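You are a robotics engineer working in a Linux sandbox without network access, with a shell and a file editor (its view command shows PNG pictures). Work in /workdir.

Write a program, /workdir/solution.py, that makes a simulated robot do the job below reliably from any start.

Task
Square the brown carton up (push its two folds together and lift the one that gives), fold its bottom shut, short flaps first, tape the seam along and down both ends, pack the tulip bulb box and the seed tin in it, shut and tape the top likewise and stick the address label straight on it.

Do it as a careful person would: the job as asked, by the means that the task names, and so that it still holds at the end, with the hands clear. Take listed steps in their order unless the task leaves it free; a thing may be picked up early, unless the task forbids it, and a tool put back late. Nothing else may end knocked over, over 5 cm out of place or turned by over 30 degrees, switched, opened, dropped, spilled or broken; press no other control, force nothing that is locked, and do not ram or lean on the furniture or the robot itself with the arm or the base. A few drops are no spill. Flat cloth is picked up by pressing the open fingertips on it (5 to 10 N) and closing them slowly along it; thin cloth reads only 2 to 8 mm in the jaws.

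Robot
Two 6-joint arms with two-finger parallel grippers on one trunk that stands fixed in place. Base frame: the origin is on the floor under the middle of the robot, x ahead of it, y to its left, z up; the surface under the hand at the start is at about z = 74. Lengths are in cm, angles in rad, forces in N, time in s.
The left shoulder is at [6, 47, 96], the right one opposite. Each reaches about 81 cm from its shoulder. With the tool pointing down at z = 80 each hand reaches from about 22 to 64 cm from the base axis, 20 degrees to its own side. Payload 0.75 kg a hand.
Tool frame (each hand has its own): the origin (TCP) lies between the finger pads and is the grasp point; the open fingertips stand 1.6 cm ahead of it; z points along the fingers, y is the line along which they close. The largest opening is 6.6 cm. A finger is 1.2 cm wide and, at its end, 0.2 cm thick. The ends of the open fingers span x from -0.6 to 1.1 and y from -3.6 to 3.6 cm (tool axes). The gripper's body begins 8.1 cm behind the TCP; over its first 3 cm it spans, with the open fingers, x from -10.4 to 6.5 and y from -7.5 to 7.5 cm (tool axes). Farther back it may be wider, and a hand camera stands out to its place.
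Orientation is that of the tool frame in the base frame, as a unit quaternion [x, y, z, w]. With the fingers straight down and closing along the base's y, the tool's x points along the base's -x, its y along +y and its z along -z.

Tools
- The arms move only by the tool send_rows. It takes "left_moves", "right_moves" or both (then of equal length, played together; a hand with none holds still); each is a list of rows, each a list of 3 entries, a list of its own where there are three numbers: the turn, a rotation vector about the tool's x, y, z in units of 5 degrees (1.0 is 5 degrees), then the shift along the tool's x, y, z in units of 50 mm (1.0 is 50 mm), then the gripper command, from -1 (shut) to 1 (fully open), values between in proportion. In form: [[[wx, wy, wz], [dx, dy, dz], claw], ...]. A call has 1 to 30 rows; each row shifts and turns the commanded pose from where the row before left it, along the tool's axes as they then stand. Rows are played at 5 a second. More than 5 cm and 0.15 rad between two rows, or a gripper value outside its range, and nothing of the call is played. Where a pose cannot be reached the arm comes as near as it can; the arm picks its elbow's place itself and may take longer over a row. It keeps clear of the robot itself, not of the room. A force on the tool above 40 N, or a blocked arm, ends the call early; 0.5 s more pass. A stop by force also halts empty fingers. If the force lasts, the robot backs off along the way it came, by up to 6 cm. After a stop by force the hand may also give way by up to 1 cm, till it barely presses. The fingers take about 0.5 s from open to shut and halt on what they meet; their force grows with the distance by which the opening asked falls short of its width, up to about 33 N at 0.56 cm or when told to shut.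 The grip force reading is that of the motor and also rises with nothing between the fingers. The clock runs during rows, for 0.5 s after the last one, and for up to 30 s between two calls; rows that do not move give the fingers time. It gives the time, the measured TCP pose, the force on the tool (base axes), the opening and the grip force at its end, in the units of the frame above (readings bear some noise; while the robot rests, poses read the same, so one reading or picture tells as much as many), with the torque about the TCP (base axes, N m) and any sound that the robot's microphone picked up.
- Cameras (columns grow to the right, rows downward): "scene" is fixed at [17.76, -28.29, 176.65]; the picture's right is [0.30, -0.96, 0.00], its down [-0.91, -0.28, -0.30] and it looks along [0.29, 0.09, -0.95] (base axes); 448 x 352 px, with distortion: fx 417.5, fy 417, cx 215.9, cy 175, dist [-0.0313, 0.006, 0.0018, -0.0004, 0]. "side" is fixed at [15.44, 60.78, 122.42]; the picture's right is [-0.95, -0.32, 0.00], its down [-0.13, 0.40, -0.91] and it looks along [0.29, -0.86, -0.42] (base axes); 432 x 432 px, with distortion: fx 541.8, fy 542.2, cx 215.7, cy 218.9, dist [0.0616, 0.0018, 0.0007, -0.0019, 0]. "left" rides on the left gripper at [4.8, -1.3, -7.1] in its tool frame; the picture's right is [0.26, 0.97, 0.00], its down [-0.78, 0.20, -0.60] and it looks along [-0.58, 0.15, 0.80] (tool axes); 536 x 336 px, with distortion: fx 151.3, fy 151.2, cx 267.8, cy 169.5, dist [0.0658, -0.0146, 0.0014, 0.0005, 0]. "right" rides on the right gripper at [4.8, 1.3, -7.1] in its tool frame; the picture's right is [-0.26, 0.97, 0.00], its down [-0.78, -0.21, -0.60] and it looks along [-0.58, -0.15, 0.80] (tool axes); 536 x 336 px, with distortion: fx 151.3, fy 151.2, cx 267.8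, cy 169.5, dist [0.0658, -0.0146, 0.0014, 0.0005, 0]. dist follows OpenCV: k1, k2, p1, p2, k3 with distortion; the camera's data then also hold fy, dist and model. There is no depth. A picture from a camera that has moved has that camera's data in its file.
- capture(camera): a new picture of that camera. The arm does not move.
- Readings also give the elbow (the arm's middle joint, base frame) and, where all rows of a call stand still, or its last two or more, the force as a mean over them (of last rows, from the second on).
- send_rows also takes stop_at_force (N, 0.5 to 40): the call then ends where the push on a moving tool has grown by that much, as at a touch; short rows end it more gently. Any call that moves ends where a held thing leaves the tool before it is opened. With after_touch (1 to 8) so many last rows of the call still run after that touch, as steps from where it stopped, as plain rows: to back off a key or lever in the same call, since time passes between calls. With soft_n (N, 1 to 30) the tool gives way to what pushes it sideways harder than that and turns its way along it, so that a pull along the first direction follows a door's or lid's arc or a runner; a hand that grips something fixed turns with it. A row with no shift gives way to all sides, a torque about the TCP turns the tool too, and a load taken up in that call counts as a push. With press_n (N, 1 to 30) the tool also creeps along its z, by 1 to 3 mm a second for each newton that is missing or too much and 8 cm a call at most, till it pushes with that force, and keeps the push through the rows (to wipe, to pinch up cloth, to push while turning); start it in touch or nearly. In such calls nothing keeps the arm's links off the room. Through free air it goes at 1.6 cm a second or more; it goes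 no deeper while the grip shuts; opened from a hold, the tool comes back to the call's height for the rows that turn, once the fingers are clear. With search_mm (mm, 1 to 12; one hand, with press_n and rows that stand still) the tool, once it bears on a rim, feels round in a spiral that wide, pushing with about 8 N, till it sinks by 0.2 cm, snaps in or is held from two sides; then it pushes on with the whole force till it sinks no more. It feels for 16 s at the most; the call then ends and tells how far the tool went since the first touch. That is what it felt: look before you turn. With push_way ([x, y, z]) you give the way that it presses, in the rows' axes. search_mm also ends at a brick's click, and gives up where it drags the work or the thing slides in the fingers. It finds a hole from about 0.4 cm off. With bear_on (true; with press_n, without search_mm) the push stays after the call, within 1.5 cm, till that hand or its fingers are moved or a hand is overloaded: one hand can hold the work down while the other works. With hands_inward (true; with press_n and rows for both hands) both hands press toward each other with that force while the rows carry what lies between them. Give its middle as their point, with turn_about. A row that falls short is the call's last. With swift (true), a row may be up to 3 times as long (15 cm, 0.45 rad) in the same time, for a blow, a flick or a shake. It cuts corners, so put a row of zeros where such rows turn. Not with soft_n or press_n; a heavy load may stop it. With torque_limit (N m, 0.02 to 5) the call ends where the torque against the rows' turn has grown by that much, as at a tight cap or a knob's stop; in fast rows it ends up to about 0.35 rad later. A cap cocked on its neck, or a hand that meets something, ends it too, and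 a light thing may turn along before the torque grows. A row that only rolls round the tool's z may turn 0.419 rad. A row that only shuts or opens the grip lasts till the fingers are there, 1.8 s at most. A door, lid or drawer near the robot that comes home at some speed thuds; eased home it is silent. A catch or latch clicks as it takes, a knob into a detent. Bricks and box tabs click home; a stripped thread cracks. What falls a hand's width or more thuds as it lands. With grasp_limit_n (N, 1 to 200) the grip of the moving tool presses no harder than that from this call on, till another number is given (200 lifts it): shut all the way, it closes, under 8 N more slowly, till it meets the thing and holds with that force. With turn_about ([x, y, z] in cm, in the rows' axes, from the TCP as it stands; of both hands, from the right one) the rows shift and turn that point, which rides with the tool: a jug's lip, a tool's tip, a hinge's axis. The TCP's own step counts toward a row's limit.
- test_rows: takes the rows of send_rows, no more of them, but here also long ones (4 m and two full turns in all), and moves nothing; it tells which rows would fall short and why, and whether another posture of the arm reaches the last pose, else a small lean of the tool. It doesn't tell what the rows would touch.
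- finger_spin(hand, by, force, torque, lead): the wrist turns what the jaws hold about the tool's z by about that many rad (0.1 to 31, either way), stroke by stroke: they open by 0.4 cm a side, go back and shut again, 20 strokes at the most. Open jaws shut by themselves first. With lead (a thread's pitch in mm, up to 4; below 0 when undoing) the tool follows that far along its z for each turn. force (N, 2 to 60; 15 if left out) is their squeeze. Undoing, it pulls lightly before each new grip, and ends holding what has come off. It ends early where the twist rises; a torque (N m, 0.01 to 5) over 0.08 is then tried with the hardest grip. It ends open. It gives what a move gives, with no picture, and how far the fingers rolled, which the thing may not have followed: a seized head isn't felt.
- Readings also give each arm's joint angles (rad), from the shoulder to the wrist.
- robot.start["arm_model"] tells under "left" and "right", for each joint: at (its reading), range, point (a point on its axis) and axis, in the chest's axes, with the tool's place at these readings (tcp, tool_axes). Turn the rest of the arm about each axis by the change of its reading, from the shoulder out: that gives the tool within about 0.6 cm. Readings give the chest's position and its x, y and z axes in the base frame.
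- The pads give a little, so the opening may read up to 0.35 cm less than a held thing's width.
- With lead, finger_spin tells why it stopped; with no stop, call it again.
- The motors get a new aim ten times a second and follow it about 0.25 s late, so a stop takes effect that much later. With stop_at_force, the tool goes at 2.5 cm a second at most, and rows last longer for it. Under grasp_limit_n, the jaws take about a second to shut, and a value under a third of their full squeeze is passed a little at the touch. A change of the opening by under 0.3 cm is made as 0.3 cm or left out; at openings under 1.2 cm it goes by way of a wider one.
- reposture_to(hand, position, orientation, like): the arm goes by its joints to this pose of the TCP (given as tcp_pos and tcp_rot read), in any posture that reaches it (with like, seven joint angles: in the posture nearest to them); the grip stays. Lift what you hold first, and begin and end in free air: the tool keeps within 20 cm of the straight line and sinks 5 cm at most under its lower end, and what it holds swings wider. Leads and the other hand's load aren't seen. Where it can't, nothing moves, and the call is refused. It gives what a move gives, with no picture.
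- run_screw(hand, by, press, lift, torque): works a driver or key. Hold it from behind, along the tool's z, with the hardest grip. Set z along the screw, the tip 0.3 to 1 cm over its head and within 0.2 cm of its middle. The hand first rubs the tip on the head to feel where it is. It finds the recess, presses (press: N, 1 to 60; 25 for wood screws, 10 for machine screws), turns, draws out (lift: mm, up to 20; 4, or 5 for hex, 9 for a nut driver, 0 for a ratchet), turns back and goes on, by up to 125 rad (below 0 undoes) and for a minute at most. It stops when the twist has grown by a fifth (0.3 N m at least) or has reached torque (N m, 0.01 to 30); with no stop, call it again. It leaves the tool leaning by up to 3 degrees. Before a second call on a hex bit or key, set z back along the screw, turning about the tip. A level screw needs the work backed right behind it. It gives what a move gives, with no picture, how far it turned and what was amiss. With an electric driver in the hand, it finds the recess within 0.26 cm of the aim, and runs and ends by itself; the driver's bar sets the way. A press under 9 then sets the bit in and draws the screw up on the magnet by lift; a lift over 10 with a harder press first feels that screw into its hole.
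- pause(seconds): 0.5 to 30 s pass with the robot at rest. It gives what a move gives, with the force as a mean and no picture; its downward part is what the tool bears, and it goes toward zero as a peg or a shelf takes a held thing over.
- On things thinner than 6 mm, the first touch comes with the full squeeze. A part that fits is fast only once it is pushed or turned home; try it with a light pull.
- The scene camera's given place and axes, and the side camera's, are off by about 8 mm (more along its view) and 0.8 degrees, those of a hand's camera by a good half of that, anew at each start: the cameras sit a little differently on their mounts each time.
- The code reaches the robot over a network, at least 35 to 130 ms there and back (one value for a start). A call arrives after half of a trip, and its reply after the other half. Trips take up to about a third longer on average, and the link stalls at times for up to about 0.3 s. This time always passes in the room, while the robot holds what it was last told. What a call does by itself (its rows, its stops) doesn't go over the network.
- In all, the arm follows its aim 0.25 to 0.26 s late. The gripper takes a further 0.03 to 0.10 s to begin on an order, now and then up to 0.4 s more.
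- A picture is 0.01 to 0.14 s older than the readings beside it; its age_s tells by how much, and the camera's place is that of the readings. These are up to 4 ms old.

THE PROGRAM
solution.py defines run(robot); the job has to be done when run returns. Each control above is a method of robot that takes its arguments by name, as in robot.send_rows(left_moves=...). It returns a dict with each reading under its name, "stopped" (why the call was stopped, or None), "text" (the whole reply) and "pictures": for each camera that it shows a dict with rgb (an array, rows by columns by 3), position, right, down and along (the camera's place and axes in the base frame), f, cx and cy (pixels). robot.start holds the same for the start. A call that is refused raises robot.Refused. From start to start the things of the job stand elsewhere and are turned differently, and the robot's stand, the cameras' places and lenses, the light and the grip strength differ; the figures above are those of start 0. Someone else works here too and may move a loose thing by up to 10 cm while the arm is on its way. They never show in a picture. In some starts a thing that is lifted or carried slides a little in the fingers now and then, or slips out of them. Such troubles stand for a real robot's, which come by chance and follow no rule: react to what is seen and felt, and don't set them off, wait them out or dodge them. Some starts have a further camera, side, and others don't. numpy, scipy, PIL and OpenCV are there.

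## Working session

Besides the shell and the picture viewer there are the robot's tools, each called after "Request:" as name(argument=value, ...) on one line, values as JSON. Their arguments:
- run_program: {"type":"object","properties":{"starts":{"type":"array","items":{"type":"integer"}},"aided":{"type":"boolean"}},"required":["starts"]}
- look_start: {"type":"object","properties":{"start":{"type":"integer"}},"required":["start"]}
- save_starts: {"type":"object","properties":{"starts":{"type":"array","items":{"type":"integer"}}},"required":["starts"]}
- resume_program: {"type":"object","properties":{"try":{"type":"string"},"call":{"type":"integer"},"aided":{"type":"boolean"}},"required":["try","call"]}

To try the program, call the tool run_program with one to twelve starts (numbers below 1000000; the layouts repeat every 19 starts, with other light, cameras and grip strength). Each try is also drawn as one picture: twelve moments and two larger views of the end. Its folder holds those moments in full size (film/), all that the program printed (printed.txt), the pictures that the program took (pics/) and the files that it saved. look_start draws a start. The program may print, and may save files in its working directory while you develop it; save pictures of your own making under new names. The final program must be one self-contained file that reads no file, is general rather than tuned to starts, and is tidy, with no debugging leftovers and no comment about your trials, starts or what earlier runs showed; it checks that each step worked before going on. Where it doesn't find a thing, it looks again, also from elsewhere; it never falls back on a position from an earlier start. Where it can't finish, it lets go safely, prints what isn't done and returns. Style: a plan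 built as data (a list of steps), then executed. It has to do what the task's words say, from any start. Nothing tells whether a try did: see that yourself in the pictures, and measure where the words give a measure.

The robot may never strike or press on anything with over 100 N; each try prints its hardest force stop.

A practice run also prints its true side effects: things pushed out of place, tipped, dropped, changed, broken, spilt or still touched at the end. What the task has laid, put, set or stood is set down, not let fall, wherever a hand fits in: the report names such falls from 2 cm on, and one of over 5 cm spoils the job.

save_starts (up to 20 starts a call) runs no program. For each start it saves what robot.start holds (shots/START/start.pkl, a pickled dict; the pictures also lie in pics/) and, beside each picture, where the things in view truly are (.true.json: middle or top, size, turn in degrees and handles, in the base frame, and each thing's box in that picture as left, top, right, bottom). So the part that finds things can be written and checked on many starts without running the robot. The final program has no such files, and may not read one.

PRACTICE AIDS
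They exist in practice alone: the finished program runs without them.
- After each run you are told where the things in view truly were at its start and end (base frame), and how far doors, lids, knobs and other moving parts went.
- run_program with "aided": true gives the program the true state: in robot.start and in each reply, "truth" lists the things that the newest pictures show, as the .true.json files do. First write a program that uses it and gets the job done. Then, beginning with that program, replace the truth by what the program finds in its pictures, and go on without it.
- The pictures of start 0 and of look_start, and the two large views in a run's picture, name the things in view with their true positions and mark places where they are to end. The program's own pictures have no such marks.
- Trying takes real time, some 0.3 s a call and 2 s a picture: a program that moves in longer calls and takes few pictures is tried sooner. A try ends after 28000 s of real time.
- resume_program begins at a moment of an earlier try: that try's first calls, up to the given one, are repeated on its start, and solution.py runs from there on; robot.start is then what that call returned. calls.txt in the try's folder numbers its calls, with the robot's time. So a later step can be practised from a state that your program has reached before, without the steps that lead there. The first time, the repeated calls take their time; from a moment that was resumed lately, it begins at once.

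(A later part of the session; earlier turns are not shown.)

Request:
run_program(starts=[394,1018,400,401,403,404,406,407,408,409,410,413])

```text
start 394: the program ran to its end; ended at 1122 s after 678 calls; force stops 0; side effects: none; picture: runs/167_start394/film.png
truly, at the start (base frame, cm): brown carton middle [37.4, -27.1, 74.2], turned -61.0 degrees; tulip bulb box middle [37.4, -5.8, 77.5], turned 174.0 degrees; brown carton inside top [33.5, -29.3, 81.8], turned -61.0 degrees; seed tin middle [35.1, 8.0, 77.7], turned -84.0 degrees; address label middle [53.0, -3.2, 81.5], turned -120.0 degrees; brown carton back bottom flap middle [36.8, -44.5, 75.1], turned to 0.0 degrees (shut 90.0, open 0.0); brown carton back wall middle [44.6, -40.3, 75.1], turned to 178.0 degrees (shut 90.0, open 0.0); brown carton front bottom flap middle [29.6, -31.4, 74.2], turned to 0.0 degrees (shut 90.0, open 0.0); brown carton left bottom flap middle [28.5, -28.6, 74.8], turned to 0.0 degrees (shut 90.0, open 0.0); brown carton left wall middle [35.9, -24.5, 74.8], turned to 2.0 degrees (shut 90.0, open 0.0); brown carton right bottom flap middle [38.6, -47.0, 74.4], turned to -0.0 degrees (shut 90.0, open 0.0); brown carton right wall middle [46.0, -42.9, 74.4], turned to 2.0 degrees (shut 90.0, open 0.0); brown carton back top flap middle [52.4, -36.0, 75.1], turned to 0.0 degrees (shut 90.0, open 0.0); brown carton left top flap middle [43.4, -20.4, 74.8], turned to 0.0 degrees (shut 90.0, open 0.0); brown carton front top flap middle [45.2, -22.9, 74.2], turned to 0.0 degrees (shut 90.0, open 0.0); brown carton right top flap middle [53.5, -38.8, 74.4], turned to -0.0 degrees (shut 90.0, open 0.0)
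truly, at the end (base frame, cm): brown carton middle [42.1, -8.5, 79.2], turned -68.0 degrees; tulip bulb box middle [34.8, -11.4, 78.0], turned -154.0 degrees; brown carton inside top [35.0, -11.3, 74.8], turned -68.0 degrees; seed tin middle [31.1, -6.7, 78.5], turned -154.0 degrees; address label middle [37.9, -10.0, 84.5], turned -158.0 degrees; red tape gun middle [40.6, -66.7, 76.9], turned 33.0 degrees
truly, parts that move: brown carton back bottom flap turns from 90 (shut) to 0 (open) degrees: 0 at the start, -10.7 to 90.3 on the way, 90 at the end; brown carton back wall turns from 90 (shut) to 0 (open) degrees: 178 at the start, 45 to 178 on the way, 91.9 at the end; brown carton front bottom flap turns from 90 (shut) to 0 (open) degrees: 0 at the start, -1.1 to 90.3 on the way, 90 at the end; brown carton left bottom flap turns from 90 (shut) to 0 (open) degrees: 0 at the start, 0 to 94 on the way, 89.7 at the end; brown carton left wall turns from 90 (shut) to 0 (open) degrees: 2 at the start, 2 to 135 on the way, 88.1 at the end; brown carton right bottom flap turns from 90 (shut) to 0 (open) degrees: -0 at the start, -0 to 130.7 on the way, 89.7 at the end; brown carton right wall turns from 90 (shut) to 0 (open) degrees: 2 at the start, 2 to 135 on the way, 88.1 at the end; brown carton back top flap turns from 90 (shut) to 0 (open) degrees: 0 at the start, -2.5 to 90.3 on the way, 90.2 at the end
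Trouble with 'slide the flat carton to where there is room': the flat carton did not come along
The carton is packed, taped and labelled.

start 1018: the program ran to its end; ended at 181 s after 116 calls; force stops 0; side effects: none; picture: runs/167_start1018/film.png
truly, at the start (base frame, cm): tulip bulb box middle [38.7, -7.2, 77.5], turned -97.0 degrees; brown carton inside top [30.5, -27.0, 81.8], turned -90.0 degrees; seed tin middle [28.4, -9.9, 77.7], turned 46.0 degrees; address label middle [49.0, -3.5, 81.5], turned -90.0 degrees; brown carton back bottom flap middle [26.1, -42.0, 75.1], turned to 0.0 degrees (shut 90.0, open 0.0); brown carton right bottom flap middle [26.5, -45.0, 74.4], turned to -0.0 degrees (shut 90.0, open 0.0); brown carton back wall middle [35.0, -42.0, 75.1], turned to 178.0 degrees (shut 90.0, open 0.0); brown carton right wall middle [35.0, -45.0, 74.4], turned to 2.0 degrees (shut 90.0, open 0.0); brown carton front bottom flap middle [26.1, -27.0, 74.2], turned to 0.0 degrees (shut 90.0, open 0.0); brown carton left bottom flap middle [26.5, -24.0, 74.8], turned to 0.0 degrees (shut 90.0, open 0.0); brown carton back top flap middle [43.9, -42.0, 75.1], turned to 0.0 degrees (shut 90.0, open 0.0); brown carton right top flap middle [43.5, -45.0, 74.4], turned to -0.0 degrees (shut 90.0, open 0.0); brown carton left wall middle [35.0, -24.0, 74.8], turned to 2.0 degrees (shut 90.0, open 0.0); brown carton front top flap middle [43.9, -27.0, 74.2], turned to 0.0 degrees (shut 90.0, open 0.0); brown carton left top flap middle [43.5, -24.0, 74.8], turned to 0.0 degrees (shut 90.0, open 0.0); red tape gun middle [38.9, -65.1, 76.9], turned 10.0 degrees
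truly, at the end (base frame, cm): brown carton middle [35.0, -27.0, 74.2], turned -90.0 degrees; tulip bulb box middle [38.7, -7.2, 77.5], turned -97.0 degrees; brown carton inside top [30.5, -27.0, 81.8], turned -90.0 degrees; seed tin middle [28.4, -9.9, 77.7], turned 46.0 degrees; address label middle [49.0, -3.5, 81.5], turned -90.0 degrees; brown carton right bottom flap middle [26.5, -45.0, 74.4], turned to -0.0 degrees (shut 90.0, open 0.0); brown carton back bottom flap middle [26.1, -42.0, 75.1], turned to 0.0 degrees (shut 90.0, open 0.0); red tape gun middle [38.9, -65.1, 76.9], turned 10.0 degrees; brown carton right wall middle [35.0, -45.0, 74.4], turned to 2.0 degrees (shut 90.0, open 0.0); brown carton back wall middle [35.0, -42.0, 75.1], turned to 178.0 degrees (shut 90.0, open 0.0); brown carton right top flap middle [43.5, -45.0, 74.4], turned to -0.0 degrees (shut 90.0, open 0.0)
truly, parts that move: brown carton back bottom flap turns from 90 (shut) to 0 (open) degrees: 0 at the start, 0 to 0 on the way, 0 at the end; brown carton right bottom flap turns from 90 (shut) to 0 (open) degrees: -0 at the start, -0 to -0 on the way, -0 at the end; brown carton back wall turns from 90 (shut) to 0 (open) degrees: 178 at the start, 178 to 178 on the way, 178 at the end; brown carton right wall turns from 90 (shut) to 0 (open) degrees: 2 at the start, 2 to 2 on the way, 2 at the end; brown carton front bottom flap turns from 90 (shut) to 0 (open) degrees: 0 at the start, 0 to 0 on the way, 0 at the end; brown carton left bottom flap turns from 90 (shut) to 0 (open) degrees: 0 at the start, 0 to 0 on the way, 0 at the end; brown carton back top flap turns from 90 (shut) to 0 (open) degrees: 0 at the start, 0 to 0 on the way, 0 at the end; brown carton right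 top flap turns from 90 (shut) to 0 (open) degrees: -0 at the start, -0 to -0 on the way, -0 at the end
Trouble with 'stand the tulip bulb box out of the way': the tulip bulb box has been moved
Trouble with 'stand the tulip bulb box out of the way': the tulip bulb box has been moved
Trouble with 'stand the tulip bulb box out of the way': the tulip bulb box has been moved
Trouble with 'stand the tulip bulb box out of the way': the tulip bulb box has been moved
Not done: stand the tulip bulb box out of the way; stand the seed tin out of the way; slide the flat carton to where there is room; push the folds together and lift one; square the carton up; stand the carton bottom up; fold the bottom's short flaps; fold the bottom's far long flap; fold the bottom's near long flap; take the tape gun; tape the bottom; put the tape gun back; turn the carton over; pack the tulip bulb box; pack the seed tin; slide the carton to where both arms reach it; fold the top's short flaps; fold the top's far long flap; fold the top's near long flap; take the tape gun again; tape the top; put the tape gun back again; make room at the label feeder; peel the label off the feeder; stick the label on

start 400: the program ran to its end; ended at 1101 s after 671 calls; force stops 0; side effects: none; picture: runs/167_start400/film.png
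truly, at the start (base frame, cm): brown carton middle [45.0, -22.0, 74.2], turned -90.0 degrees; tulip bulb box middle [40.5, -3.3, 77.5], turned -2.0 degrees; brown carton inside top [40.5, -22.0, 81.8], turned -90.0 degrees; seed tin middle [47.4, 8.4, 77.7], turned -31.0 degrees; address label middle [59.0, 1.5, 81.5], turned -90.0 degrees; brown carton back bottom flap middle [36.1, -37.0, 75.1], turned to 0.0 degrees (shut 90.0, open 0.0); brown carton back wall middle [45.0, -37.0, 75.1], turned to 178.0 degrees (shut 90.0, open 0.0); brown carton right bottom flap middle [36.5, -40.0, 74.4], turned to -0.0 degrees (shut 90.0, open 0.0); brown carton left bottom flap middle [36.5, -19.0, 74.8], turned to 0.0 degrees (shut 90.0, open 0.0); brown carton right wall middle [45.0, -40.0, 74.4], turned to 2.0 degrees (shut 90.0, open 0.0); brown carton front bottom flap middle [36.1, -22.0, 74.2], turned to 0.0 degrees (shut 90.0, open 0.0); brown carton back top flap middle [53.9, -37.0, 75.1], turned to 0.0 degrees (shut 90.0, open 0.0); brown carton left wall middle [45.0, -19.0, 74.8], turned to 2.0 degrees (shut 90.0, open 0.0); label feeder middle [61.6, 1.5, 77.7], turned -90.0 degrees; brown carton right top flap middle [53.5, -40.0, 74.4], turned to -0.0 degrees (shut 90.0, open 0.0); brown carton front top flap middle [53.9, -22.0, 74.2], turned to 0.0 degrees (shut 90.0, open 0.0)
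truly, at the end (base frame, cm): tulip bulb box middle [43.4, -17.6, 78.0], turned 23.0 degrees; brown carton inside top [43.4, -17.6, 74.8], turned -63.0 degrees; seed tin middle [42.0, -11.9, 78.5], turned 92.0 degrees; address label middle [45.7, -16.2, 84.5], turned -153.0 degrees
truly, parts that move: brown carton back bottom flap turns from 90 (shut) to 0 (open) degrees: 0 at the start, -6.9 to 90.3 on the way, 90 at the end; brown carton back wall turns from 90 (shut) to 0 (open) degrees: 178 at the start, 45 to 178 on the way, 91.2 at the end; brown carton right bottom flap turns from 90 (shut) to 0 (open) degrees: -0 at the start, -0 to 131 on the way, 89.7 at the end; brown carton left bottom flap turns from 90 (shut) to 0 (open) degrees: 0 at the start, 0 to 95 on the way, 89.7 at the end; brown carton right wall turns from 90 (shut) to 0 (open) degrees: 2 at the start, 2 to 135 on the way, 88.8 at the end; brown carton front bottom flap turns from 90 (shut) to 0 (open) degrees: 0 at the start, 0 to 90.3 on the way, 90 at the end; brown carton back top flap turns from 90 (shut) to 0 (open) degrees: 0 at the start, -0.2 to 90.3 on the way, 90.2 at the end; brown carton left wall turns from 90 (shut) to 0 (open) degrees: 2 at the start, 2 to 135 on the way, 88.8 at the end
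Trouble with 'pack the seed tin': the seed tin has been moved
The carton is packed, taped and labelled.

start 401: the program ran to its end; ended at 134 s after 88 calls; force stops 0; side effects: none; picture: runs/167_start401/film.png
truly, at the start (base frame, cm): brown carton middle [38.5, -20.2, 74.2], turned -79.0 degrees; tulip bulb box middle [35.2, -0.4, 77.5], turned 172.0 degrees; brown carton inside top [34.1, -21.0, 81.8], turned -79.0 degrees; seed tin middle [40.1, 13.6, 77.7], turned 23.0 degrees; address label middle [47.0, 0.7, 81.5], turned -97.0 degrees; brown carton back top flap middle [50.0, -33.3, 75.1], turned to 0.0 degrees (shut 90.0, open 0.0); label feeder middle [49.6, 0.4, 77.7], turned -97.0 degrees; brown carton back wall middle [41.3, -34.9, 75.1], turned to 178.0 degrees (shut 90.0, open 0.0); brown carton right wall middle [41.8, -37.9, 74.4], turned to 2.0 degrees (shut 90.0, open 0.0); brown carton back bottom flap middle [32.5, -36.6, 75.1], turned to 0.0 degrees (shut 90.0, open 0.0); brown carton front top flap middle [47.2, -18.6, 74.2], turned to 0.0 degrees (shut 90.0, open 0.0); brown carton right bottom flap middle [33.5, -39.5, 74.4], turned to -0.0 degrees (shut 90.0, open 0.0); brown carton left top flap middle [46.3, -15.7, 74.8], turned to 0.0 degrees (shut 90.0, open 0.0); brown carton left wall middle [38.0, -17.2, 74.8], turned to 2.0 degrees (shut 90.0, open 0.0); red tape gun middle [39.4, -52.8, 76.9], turned -2.0 degrees; brown carton front bottom flap middle [29.8, -21.8, 74.2], turned to 0.0 degrees (shut 90.0, open 0.0)
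truly, at the end (base frame, cm): tulip bulb box middle [35.2, -0.4, 77.5], turned 172.0 degrees; brown carton inside top [34.1, -21.0, 81.8], turned -79.0 degrees; seed tin middle [40.1, 13.6, 77.7], turned 23.0 degrees; address label middle [47.0, 0.7, 81.5], turned -97.0 degrees; red tape gun middle [39.4, -52.8, 76.9], turned -2.0 degrees; brown carton right bottom flap middle [33.5, -39.5, 74.4], turned to -0.0 degrees (shut 90.0, open 0.0); brown carton back bottom flap middle [32.5, -36.6, 75.1], turned to 0.0 degrees (shut 90.0, open 0.0)
truly, parts that move: brown carton back top flap turns from 90 (shut) to 0 (open) degrees: 0 at the start, 0 to 0 on the way, 0 at the end; brown carton back wall turns from 90 (shut) to 0 (open) degrees: 178 at the start, 178 to 178 on the way, 178 at the end; brown carton right wall turns from 90 (shut) to 0 (open) degrees: 2 at the start, 2 to 2 on the way, 2 at the end; brown carton back bottom flap turns from 90 (shut) to 0 (open) degrees: 0 at the start, 0 to 0 on the way, 0 at the end; brown carton front top flap turns from 90 (shut) to 0 (open) degrees: 0 at the start, 0 to 0 on the way, 0 at the end; brown carton right bottom flap turns from 90 (shut) to 0 (open) degrees: -0 at the start, -0 to -0 on the way, -0 at the end; brown carton left top flap turns from 90 (shut) to 0 (open) degrees: 0 at the start, 0 to 0 on the way, 0 at the end; brown carton left wall turns from 90 (shut) to 0 (open) degrees: 2 at the start, 2 to 2 on the way, 2 at the end
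Trouble with 'find the things': the tulip bulb box is not to be seen
Trouble with 'find the things': the tulip bulb box is not to be seen
Not done: find the things; stand the tulip bulb box out of the way; stand the seed tin out of the way; slide the flat carton to where there is room; push the folds together and lift one; square the carton up; stand the carton bottom up; fold the bottom's short flaps; fold the bottom's far long flap; fold the bottom's near long flap; take the tape gun; tape the bottom; put the tape gun back; turn the carton over; pack the tulip bulb box; pack the seed tin; slide the carton to where both arms reach it; fold the top's short flaps; fold the top's far long flap; fold the top's near long flap; take the tape gun again; tape the top; put the tape gun back again; make room at the label feeder; peel the label off the feeder; stick the label on

start 403: the program ran to its end; ended at 1115 s after 645 calls; force stops 0; side effects: none; picture: runs/167_start403/film.png
truly, at the start (base frame, cm): brown carton middle [36.9, -9.4, 74.2], turned -96.0 degrees; tulip bulb box middle [34.3, 11.4, 77.5], turned -30.0 degrees; brown carton inside top [32.4, -8.9, 81.8], turned -96.0 degrees; seed tin middle [30.4, 23.0, 77.7], turned 141.0 degrees; address label middle [55.1, 17.2, 81.5], turned -88.0 degrees; brown carton left wall middle [37.2, -6.4, 74.8], turned to 2.0 degrees (shut 90.0, open 0.0); brown carton left bottom flap middle [28.8, -5.5, 74.8], turned to 0.0 degrees (shut 90.0, open 0.0); brown carton front bottom flap middle [28.0, -8.4, 74.2], turned to 0.0 degrees (shut 90.0, open 0.0); brown carton back wall middle [35.3, -24.3, 75.1], turned to 178.0 degrees (shut 90.0, open 0.0); brown carton back bottom flap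 middle [26.4, -23.3, 75.1], turned to 0.0 degrees (shut 90.0, open 0.0); brown carton left top flap middle [45.6, -7.3, 74.8], turned to 0.0 degrees (shut 90.0, open 0.0); brown carton front top flap middle [45.7, -10.3, 74.2], turned to 0.0 degrees (shut 90.0, open 0.0); brown carton back top flap middle [44.1, -25.2, 75.1], turned to 0.0 degrees (shut 90.0, open 0.0); label feeder middle [57.7, 17.3, 77.7], turned -88.0 degrees; red tape gun middle [47.1, -46.5, 76.9], turned 25.0 degrees
truly, at the end (base frame, cm): brown carton middle [45.9, -6.8, 79.2], turned -61.0 degrees; tulip bulb box middle [39.4, -10.6, 77.8], turned 27.0 degrees; brown carton inside top [39.2, -10.6, 74.8], turned -61.0 degrees; seed tin middle [37.8, -5.0, 78.5], turned -104.0 degrees; address label middle [42.2, -8.8, 84.5], turned -150.0 degrees
truly, parts that move: brown carton left wall turns from 90 (shut) to 0 (open) degrees: 2 at the start, 2 to 135 on the way, 88.7 at the end; brown carton left bottom flap turns from 90 (shut) to 0 (open) degrees: 0 at the start, 0 to 95.1 on the way, 89.7 at the end; brown carton front bottom flap turns from 90 (shut) to 0 (open) degrees: 0 at the start, -0.4 to 90.3 on the way, 90 at the end; brown carton back wall turns from 90 (shut) to 0 (open) degrees: 178 at the start, 45 to 178 on the way, 91.3 at the end; brown carton back bottom flap turns from 90 (shut) to 0 (open) degrees: 0 at the start, -10.6 to 90.6 on the way, 90 at the end; brown carton left top flap turns from 90 (shut) to 0 (open) degrees: 0 at the start, -1.5 to 97.2 on the way, 90 at the end; brown carton front top flap turns from 90 (shut) to 0 (open) degrees: 0 at the start, -0.2 to 90.6 on the way, 90.3 at the end; brown carton back top flap turns from 90 (shut) to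 0 (open) degrees: 0 at the start, -0.2 to 90.3 on the way, 90.2 at the end
Trouble with 'push the folds together and lift one': the fold did not give
The carton is packed, taped and labelled.

start 404: the program ran to its end; ended at 1100 s after 657 calls; force stops 0; side effects: none; picture: runs/167_start404/film.png
truly, at the start (base frame, cm): brown carton middle [38.9, -20.7, 74.2], turned -83.0 degrees; tulip bulb box middle [37.7, 1.1, 77.5], turned -22.0 degrees; brown carton inside top [34.4, -21.3, 81.8], turned -83.0 degrees; seed tin middle [34.9, 12.7, 77.7], turned 31.0 degrees; address label middle [59.1, 3.6, 81.5], turned -65.0 degrees; brown carton left bottom flap middle [30.1, -18.7, 74.8], turned to 0.0 degrees (shut 90.0, open 0.0); brown carton front bottom flap middle [30.1, -21.8, 74.2], turned to 0.0 degrees (shut 90.0, open 0.0); brown carton left wall middle [38.5, -17.8, 74.8], turned to 2.0 degrees (shut 90.0, open 0.0); brown carton back bottom flap middle [31.8, -36.7, 75.1], turned to 0.0 degrees (shut 90.0, open 0.0); brown carton back wall middle [40.6, -35.6, 75.1], turned to 178.0 degrees (shut 90.0, open 0.0); brown carton right bottom flap middle [32.5, -39.6, 74.4], turned to -0.0 degrees (shut 90.0, open 0.0); brown carton right wall middle [41.0, -38.6, 74.4], turned to 2.0 degrees (shut 90.0, open 0.0); brown carton left top flap middle [47.0, -16.8, 74.8], turned to 0.0 degrees (shut 90.0, open 0.0); brown carton front top flap middle [47.7, -19.7, 74.2], turned to 0.0 degrees (shut 90.0, open 0.0); label feeder middle [61.5, 4.7, 77.7], turned -65.0 degrees; brown carton back top flap middle [49.5, -34.6, 75.1], turned to 0.0 degrees (shut 90.0, open 0.0)
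truly, at the end (base frame, cm): brown carton middle [50.4, -16.3, 79.2], turned -66.0 degrees; tulip bulb box middle [43.4, -19.7, 78.0], turned 19.0 degrees; brown carton inside top [43.4, -19.4, 74.8], turned -66.0 degrees; seed tin middle [42.5, -13.6, 78.5], turned 134.0 degrees; address label middle [46.2, -17.7, 84.5], turned -156.0 degrees; red tape gun middle [42.3, -56.0, 76.9], turned 10.0 degrees
truly, parts that move: brown carton left bottom flap turns from 90 (shut) to 0 (open) degrees: 0 at the start, 0 to 97.1 on the way, 89.7 at the end; brown carton front bottom flap turns from 90 (shut) to 0 (open) degrees: 0 at the start, 0 to 90.3 on the way, 90 at the end; brown carton left wall turns from 90 (shut) to 0 (open) degrees: 2 at the start, 2 to 135 on the way, 88.2 at the end; brown carton back bottom flap turns from 90 (shut) to 0 (open) degrees: 0 at the start, -8.7 to 90.4 on the way, 90 at the end; brown carton back wall turns from 90 (shut) to 0 (open) degrees: 178 at the start, 45 to 178 on the way, 91.8 at the end; brown carton right bottom flap turns from 90 (shut) to 0 (open) degrees: -0 at the start, -0 to 133.1 on the way, 89.7 at the end; brown carton right wall turns from 90 (shut) to 0 (open) degrees: 2 at the start, 2 to 135 on the way, 88.2 at the end; brown carton left top flap turns from 90 (shut) to 0 (open) degrees: 0 at the start, -1.8 to 94.3 on the way, 89.9 at the end
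The carton is packed, taped and labelled.

start 406: the program ran to its end; ended at 1422 s after 849 calls; force stops 0; side effects: none; picture: runs/167_start406/film.png
truly, at the start (base frame, cm): brown carton middle [35.8, -10.6, 74.2], turned -88.0 degrees; tulip bulb box middle [29.3, 10.2, 77.5], turned 1.0 degrees; brown carton inside top [31.4, -10.8, 81.8], turned -88.0 degrees; seed tin middle [27.2, 18.5, 77.7], turned -98.0 degrees; address label middle [48.2, 11.4, 81.5], turned -112.0 degrees; brown carton back wall middle [36.4, -25.6, 75.1], turned to 178.0 degrees (shut 90.0, open 0.0); brown carton left wall middle [35.7, -7.6, 74.8], turned to 2.0 degrees (shut 90.0, open 0.0); brown carton back top flap middle [45.3, -25.2, 75.1], turned to 0.0 degrees (shut 90.0, open 0.0); brown carton front top flap middle [44.7, -10.2, 74.2], turned to 0.0 degrees (shut 90.0, open 0.0); brown carton left top flap middle [44.2, -7.2, 74.8], turned to 0.0 degrees (shut 90.0, open 0.0); brown carton back bottom flap middle [27.5, -25.9, 75.1], turned to 0.0 degrees (shut 90.0, open 0.0); brown carton front bottom flap middle [26.9, -10.9, 74.2], turned to 0.0 degrees (shut 90.0, open 0.0); brown carton left bottom flap middle [27.2, -7.9, 74.8], turned to 0.0 degrees (shut 90.0, open 0.0); label feeder middle [50.6, 10.4, 77.7], turned -112.0 degrees; leaflet middle [71.6, -12.0, 87.3], turned -90.0 degrees; red tape gun middle [35.7, -49.0, 76.9], turned 19.0 degrees
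truly, at the end (base frame, cm): brown carton middle [46.4, -6.3, 79.2], turned -63.0 degrees; tulip bulb box middle [39.4, -9.9, 78.0], turned 22.0 degrees; brown carton inside top [39.6, -9.9, 74.8], turned -63.0 degrees; seed tin middle [38.1, -4.3, 78.5], turned 21.0 degrees; address label middle [42.4, -8.4, 84.5], turned -151.0 degrees; red tape gun middle [36.0, -49.3, 76.9], turned 20.0 degrees
truly, parts that move: brown carton back wall turns from 90 (shut) to 0 (open) degrees: 178 at the start, 45 to 178 on the way, 91.8 at the end; brown carton left wall turns from 90 (shut) to 0 (open) degrees: 2 at the start, 2 to 135 on the way, 88.2 at the end; brown carton back top flap turns from 90 (shut) to 0 (open) degrees: 0 at the start, -0.7 to 90.3 on the way, 90.2 at the end; brown carton front top flap turns from 90 (shut) to 0 (open) degrees: 0 at the start, -1 to 90.5 on the way, 90.3 at the end; brown carton left top flap turns from 90 (shut) to 0 (open) degrees: 0 at the start, -2.5 to 98.1 on the way, 89.9 at the end; brown carton back bottom flap turns from 90 (shut) to 0 (open) degrees: 0 at the start, -10.6 to 90.4 on the way, 90 at the end; brown carton front bottom flap turns from 90 (shut) to 0 (open) degrees: 0 at the start, -33.6 to 90.3 on the way, 90 at the end; brown carton left bottom flap turns from 90 (shut) to 0 (open) degrees: 0 at the start, 0 to 102.9 on the way, 89.7 at the end
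Trouble with 'stand the seed tin out of the way': the seed tin has been moved
Trouble with 'fold the bottom's far long flap': the fingers did not catch the short flaps
Trouble with 'fold the bottom's far long flap': the fingers did not catch the short flaps
Trouble with 'fold the bottom's far long flap': the fingers did not catch the short flaps
The carton is packed, taped and labelled.

start 407: the program ran to its end; ended at 1044 s after 636 calls; force stops 0; side effects: none; picture: runs/167_start407/film.png
truly, at the start (base frame, cm): brown carton middle [38.8, -20.0, 74.2], turned -81.0 degrees; tulip bulb box middle [27.4, 3.6, 77.5], turned -33.0 degrees; brown carton inside top [34.4, -20.7, 81.8], turned -81.0 degrees; seed tin middle [31.5, 17.3, 77.7], turned -39.0 degrees; address label middle [48.3, 6.1, 81.5], turned -85.0 degrees; label feeder middle [50.9, 6.3, 77.7], turned -85.0 degrees; brown carton left wall middle [38.4, -17.0, 74.8], turned to 2.0 degrees (shut 90.0, open 0.0); brown carton left bottom flap middle [30.0, -18.3, 74.8], turned to 0.0 degrees (shut 90.0, open 0.0); brown carton front bottom flap middle [30.1, -21.4, 74.2], turned to 0.0 degrees (shut 90.0, open 0.0); brown carton left top flap middle [46.8, -15.8, 74.8], turned to 0.0 degrees (shut 90.0, open 0.0); brown carton back wall middle [41.1, -34.8, 75.1], turned to 178.0 degrees (shut 90.0, open 0.0); brown carton back bottom flap middle [32.3, -36.2, 75.1], turned to 0.0 degrees (shut 90.0, open 0.0); brown carton front top flap middle [47.6, -18.7, 74.2], turned to 0.0 degrees (shut 90.0, open 0.0); brown carton right wall middle [41.5, -37.8, 74.4], turned to 2.0 degrees (shut 90.0, open 0.0); brown carton right bottom flap middle [33.1, -39.1, 74.4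], turned to -0.0 degrees (shut 90.0, open 0.0); brown carton back top flap middle [49.9, -33.5, 75.1], turned to 0.0 degrees (shut 90.0, open 0.0)
truly, at the end (base frame, cm): brown carton middle [42.4, -8.5, 79.2], turned -70.0 degrees; tulip bulb box middle [34.7, -11.2, 78.0], turned 14.0 degrees; brown carton inside top [35.2, -11.1, 74.8], turned -70.0 degrees; seed tin middle [34.6, -5.4, 78.5], turned 65.0 degrees; address label middle [38.3, -9.9, 84.5], turned -159.0 degrees; red tape gun middle [36.8, -54.5, 76.9], turned -3.0 degrees
truly, parts that move: brown carton left wall turns from 90 (shut) to 0 (open) degrees: 2 at the start, 2 to 135 on the way, 88.5 at the end; brown carton left bottom flap turns from 90 (shut) to 0 (open) degrees: 0 at the start, 0 to 94.3 on the way, 89.7 at the end; brown carton front bottom flap turns from 90 (shut) to 0 (open) degrees: 0 at the start, -0.7 to 90.3 on the way, 90 at the end; brown carton left top flap turns from 90 (shut) to 0 (open) degrees: 0 at the start, -3.6 to 97.2 on the way, 90 at the end; brown carton back wall turns from 90 (shut) to 0 (open) degrees: 178 at the start, 45 to 178 on the way, 91.5 at the end; brown carton back bottom flap turns from 90 (shut) to 0 (open) degrees: 0 at the start, -7.2 to 90.5 on the way, 90 at the end; brown carton front top flap turns from 90 (shut) to 0 (open) degrees: 0 at the start, -0.7 to 90.3 on the way, 90.3 at the end; brown carton right wall turns from 90 (shut) to 0 (open) degrees: 2 at the start, 2 to 135 on the way, 88.5 at the end
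The carton is packed, taped and labelled.

start 408: the program ran to its end; ended at 1073 s after 628 calls; force stops 0; side effects: none; picture: runs/167_start408/film.png
truly, at the start (base frame, cm): brown carton middle [37.6, -13.2, 74.2], turned -85.0 degrees; tulip bulb box middle [34.9, 6.6, 77.5], turned 53.0 degrees; brown carton inside top [33.2, -13.6, 81.8], turned -85.0 degrees; seed tin middle [35.6, 21.8, 77.7], turned -147.0 degrees; address label middle [51.4, 12.9, 81.5], turned -100.0 degrees; brown carton left bottom flap middle [28.9, -11.0, 74.8], turned to 0.0 degrees (shut 90.0, open 0.0); brown carton left wall middle [37.3, -10.2, 74.8], turned to 2.0 degrees (shut 90.0, open 0.0); brown carton front bottom flap middle [28.8, -14.0, 74.2], turned to 0.0 degrees (shut 90.0, open 0.0); label feeder middle [53.9, 12.5, 77.7], turned -100.0 degrees; brown carton left top flap middle [45.8, -9.5, 74.8], turned to 0.0 degrees (shut 90.0, open 0.0); brown carton front top flap middle [46.5, -12.4, 74.2], turned to 0.0 degrees (shut 90.0, open 0.0); brown carton back bottom flap middle [30.1, -29.0, 75.1], turned to 0.0 degrees (shut 90.0, open 0.0); brown carton back wall middle [39.0, -28.2, 75.1], turned to 178.0 degrees (shut 90.0, open 0.0); brown carton back top flap middle [47.8, -27.4, 75.1], turned to 0.0 degrees (shut 90.0, open 0.0)
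truly, at the end (base frame, cm): brown carton middle [46.7, -6.3, 79.2], turned -63.0 degrees; tulip bulb box middle [39.8, -9.9, 78.0], turned 22.0 degrees; brown carton inside top [39.8, -9.8, 74.8], turned -63.0 degrees; seed tin middle [38.5, -4.2, 78.5], turned -36.0 degrees; address label middle [42.5, -8.0, 84.5], turned -152.0 degrees; red tape gun middle [46.9, -55.9, 76.9], turned 6.0 degrees
truly, parts that move: brown carton left bottom flap turns from 90 (shut) to 0 (open) degrees: 0 at the start, 0 to 97.6 on the way, 89.7 at the end; brown carton left wall turns from 90 (shut) to 0 (open) degrees: 2 at the start, 2 to 135 on the way, 88.2 at the end; brown carton front bottom flap turns from 90 (shut) to 0 (open) degrees: 0 at the start, 0 to 90.3 on the way, 90 at the end; brown carton left top flap turns from 90 (shut) to 0 (open) degrees: 0 at the start, -2.4 to 99.6 on the way, 89.9 at the end; brown carton front top flap turns from 90 (shut) to 0 (open) degrees: 0 at the start, 0 to 90.4 on the way, 90.3 at the end; brown carton back bottom flap turns from 90 (shut) to 0 (open) degrees: 0 at the start, -7.5 to 90.4 on the way, 90 at the end; brown carton back wall turns from 90 (shut) to 0 (open) degrees: 178 at the start, 45 to 178 on the way, 91.8 at the end; brown carton back top flap turns from 90 (shut) to 0 (open) degrees: 0 at the start, -2.3 to 90.3 on the way, 90.2 at the end
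The carton is packed, taped and labelled.

start 409: the program ran to its end; ended at 1101 s after 669 calls; force stops 0; side effects: none; picture: runs/167_start409/film.png
truly, at the start (base frame, cm): brown carton middle [30.9, -13.8, 74.2], turned -74.0 degrees; tulip bulb box middle [30.0, 10.5, 77.5], turned 23.0 degrees; brown carton inside top [26.6, -15.1, 81.8], turned -74.0 degrees; seed tin middle [35.3, 21.9, 77.7], turned -112.0 degrees; address label middle [49.9, 14.2, 81.5], turned -83.0 degrees; label feeder middle [52.5, 14.5, 77.7], turned -83.0 degrees; brown carton left top flap middle [38.3, -8.6, 74.8], turned to 0.0 degrees (shut 90.0, open 0.0); brown carton left wall middle [30.1, -10.9, 74.8], turned to 2.0 degrees (shut 90.0, open 0.0); brown carton left bottom flap middle [21.9, -13.3, 74.8], turned to 0.0 degrees (shut 90.0, open 0.0); brown carton front top flap middle [39.5, -11.4, 74.2], turned to 0.0 degrees (shut 90.0, open 0.0); brown carton front bottom flap middle [22.4, -16.3, 74.2], turned to 0.0 degrees (shut 90.0, open 0.0); brown carton back wall middle [35.0, -28.3, 75.1], turned to 178.0 degrees (shut 90.0, open 0.0); brown carton back bottom flap middle [26.5, -30.7, 75.1], turned to 0.0 degrees (shut 90.0, open 0.0); brown carton back top flap middle [43.6, -25.8, 75.1], turned to 0.0 degrees (shut 90.0, open 0.0); brown carton right wall middle [35.9, -31.2, 74.4], turned to 2.0 degrees (shut 90.0, open 0.0); brown carton right bottom flap middle [27.7, -33.5, 74.4], turned to -0.0 degrees (shut 90.0, open 0.0)
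truly, at the end (base frame, cm): brown carton middle [44.2, -7.6, 79.2], turned -67.0 degrees; tulip bulb box middle [36.6, -10.9, 78.0], turned 20.0 degrees; brown carton inside top [37.1, -10.7, 74.8], turned -67.0 degrees; seed tin middle [36.3, -5.0, 78.5], turned -11.0 degrees; address label middle [39.7, -9.4, 84.5], turned -158.0 degrees; red tape gun middle [39.2, -49.7, 76.9], turned 9.0 degrees
truly, parts that move: brown carton left top flap turns from 90 (shut) to 0 (open) degrees: 0 at the start, -3.5 to 98.3 on the way, 89.9 at the end; brown carton left wall turns from 90 (shut) to 0 (open) degrees: 2 at the start, 2 to 135 on the way, 88.2 at the end; brown carton left bottom flap turns from 90 (shut) to 0 (open) degrees: 0 at the start, 0 to 96.4 on the way, 89.7 at the end; brown carton front top flap turns from 90 (shut) to 0 (open) degrees: 0 at the start, 0 to 90.3 on the way, 90.2 at the end; brown carton front bottom flap turns from 90 (shut) to 0 (open) degrees: 0 at the start, 0 to 90.3 on the way, 90 at the end; brown carton back wall turns from 90 (shut) to 0 (open) degrees: 178 at the start, 45 to 178 on the way, 91.8 at the end; brown carton back bottom flap turns from 90 (shut) to 0 (open) degrees: 0 at the start, -8.2 to 90.4 on the way, 90 at the end; brown carton back top flap turns from 90 (shut) to 0 (open) degrees: 0 at the start, -2.2 to 90.3 on the way, 90.2 at the end
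The carton is packed, taped and labelled.

start 410: the program ran to its end; ended at 1190 s after 700 calls; force stops 0; side effects: none; picture: runs/167_start410/film.png
truly, at the start (base frame, cm): brown carton middle [35.0, -27.0, 74.2], turned -90.0 degrees; tulip bulb box middle [38.7, -7.2, 77.5], turned -97.0 degrees; brown carton inside top [30.5, -27.0, 81.8], turned -90.0 degrees; seed tin middle [28.4, -9.9, 77.7], turned 46.0 degrees; address label middle [49.0, -3.5, 81.5], turned -90.0 degrees; label feeder middle [51.6, -3.5, 77.7], turned -90.0 degrees; brown carton left bottom flap middle [26.5, -24.0, 74.8], turned to 0.0 degrees (shut 90.0, open 0.0); brown carton left wall middle [35.0, -24.0, 74.8], turned to 2.0 degrees (shut 90.0, open 0.0); brown carton front bottom flap middle [26.1, -27.0, 74.2], turned to 0.0 degrees (shut 90.0, open 0.0); brown carton back wall middle [35.0, -42.0, 75.1], turned to 178.0 degrees (shut 90.0, open 0.0); brown carton back bottom flap middle [26.1, -42.0, 75.1], turned to 0.0 degrees (shut 90.0, open 0.0); brown carton left top flap middle [43.5, -24.0, 74.8], turned to 0.0 degrees (shut 90.0, open 0.0); brown carton right bottom flap middle [26.5, -45.0, 74.4], turned to -0.0 degrees (shut 90.0, open 0.0); brown carton right wall middle [35.0, -45.0, 74.4], turned to 2.0 degrees (shut 90.0, open 0.0); brown carton back top flap middle [43.9, -42.0, 75.1], turned to 0.0 degrees (shut 90.0, open 0.0); brown carton right top flap middle [43.5, -45.0, 74.4], turned to -0.0 degrees (shut 90.0, open 0.0)
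truly, at the end (base frame, cm): brown carton middle [43.6, -19.5, 79.2], turned -70.0 degrees; tulip bulb box middle [36.6, -22.2, 77.8], turned -162.0 degrees; brown carton inside top [36.4, -22.1, 74.8], turned -70.0 degrees; seed tin middle [35.9, -16.5, 78.5], turned 152.0 degrees; address label middle [39.2, -21.0, 84.5], turned -160.0 degrees; red tape gun middle [38.9, -65.4, 76.9], turned 12.0 degrees; brown carton right top flap middle [38.7, -28.8, 83.9], turned to 89.9 degrees (shut 90.0, open 0.0)
truly, parts that move: brown carton left bottom flap turns from 90 (shut) to 0 (open) degrees: 0 at the start, 0 to 95.8 on the way, 89.7 at the end; brown carton left wall turns from 90 (shut) to 0 (open) degrees: 2 at the start, 2 to 135 on the way, 88.5 at the end; brown carton front bottom flap turns from 90 (shut) to 0 (open) degrees: 0 at the start, -1.2 to 90.3 on the way, 90 at the end; brown carton back wall turns from 90 (shut) to 0 (open) degrees: 178 at the start, 45 to 178 on the way, 91.5 at the end; brown carton back bottom flap turns from 90 (shut) to 0 (open) degrees: 0 at the start, -10.7 to 90.4 on the way, 90 at the end; brown carton left top flap turns from 90 (shut) to 0 (open) degrees: 0 at the start, -2.4 to 97.3 on the way, 89.9 at the end; brown carton right bottom flap turns from 90 (shut) to 0 (open) degrees: -0 at the start, -0 to 129.3 on the way, 89.7 at the end; brown carton right wall turns from 90 (shut) to 0 (open) degrees: 2 at the start, 2 to 135 on the way, 88.5 at the end
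Trouble with 'take the tape gun': stopped in row 11 (right hand): the held thing left the tool; the commanded pose is now the measured one
The carton is packed, taped and labelled.

start 413: the program ran to its end; ended at 1241 s after 725 calls; force stops 0; side effects: none; picture: runs/167_start413/film.png
truly, at the start (base frame, cm): brown carton middle [37.4, -27.1, 74.2], turned -61.0 degrees; tulip bulb box middle [37.4, -5.8, 77.5], turned 174.0 degrees; brown carton inside top [33.5, -29.3, 81.8], turned -61.0 degrees; seed tin middle [35.1, 8.0, 77.7], turned -84.0 degrees; address label middle [53.0, -3.2, 81.5], turned -120.0 degrees; brown carton back bottom flap middle [36.8, -44.5, 75.1], turned to 0.0 degrees (shut 90.0, open 0.0); brown carton front bottom flap middle [29.6, -31.4, 74.2], turned to 0.0 degrees (shut 90.0, open 0.0); brown carton left bottom flap middle [28.5, -28.6, 74.8], turned to 0.0 degrees (shut 90.0, open 0.0); brown carton right bottom flap middle [38.6, -47.0, 74.4], turned to -0.0 degrees (shut 90.0, open 0.0); brown carton back wall middle [44.6, -40.3, 75.1], turned to 178.0 degrees (shut 90.0, open 0.0); brown carton left wall middle [35.9, -24.5, 74.8], turned to 2.0 degrees (shut 90.0, open 0.0); brown carton left top flap middle [43.4, -20.4, 74.8], turned to 0.0 degrees (shut 90.0, open 0.0); label feeder middle [55.2, -4.5, 77.7], turned -120.0 degrees; brown carton back top flap middle [52.4, -36.0, 75.1], turned to 0.0 degrees (shut 90.0, open 0.0); brown carton front top flap middle [45.2, -22.9, 74.2], turned to 0.0 degrees (shut 90.0, open 0.0); red tape gun middle [41.5, -66.4, 76.9], turned 34.0 degrees
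truly, at the end (base frame, cm): tulip bulb box middle [36.2, -10.7, 77.8], turned -156.0 degrees; brown carton inside top [36.1, -11.1, 74.8], turned -62.0 degrees; seed tin middle [34.6, -5.1, 78.5], turned 79.0 degrees; address label middle [38.8, -9.3, 84.5], turned -153.0 degrees; red tape gun middle [40.8, -66.6, 76.9], turned 33.0 degrees
truly, parts that move: brown carton back bottom flap turns from 90 (shut) to 0 (open) degrees: 0 at the start, -6.5 to 90.4 on the way, 90 at the end; brown carton front bottom flap turns from 90 (shut) to 0 (open) degrees: 0 at the start, 0 to 90.3 on the way, 90 at the end; brown carton left bottom flap turns from 90 (shut) to 0 (open) degrees: 0 at the start, 0 to 98.4 on the way, 89.7 at the end; brown carton right bottom flap turns from 90 (shut) to 0 (open) degrees: -0 at the start, -0 to 130.3 on the way, 89.7 at the end; brown carton back wall turns from 90 (shut) to 0 (open) degrees: 178 at the start, 45 to 178 on the way, 88.5 at the end; brown carton left wall turns from 90 (shut) to 0 (open) degrees: 2 at the start, 2 to 135 on the way, 91.5 at the end; brown carton left top flap turns from 90 (shut) to 0 (open) degrees: 0 at the start, -2.3 to 96.3 on the way, 90 at the end; brown carton back top flap turns from 90 (shut) to 0 (open) degrees: 0 at the start, -0.1 to 90.3 on the way, 90.2 at the end
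Trouble with 'stand the tulip bulb box out of the way': the tulip bulb box has been moved
Trouble with 'slide the flat carton to where there is room': the flat carton did not come along
Trouble with 'take the tape gun': stopped in row 18 (right hand): the held thing left the tool; the commanded pose is now the measured one
The carton is packed, taped and labelled.
```

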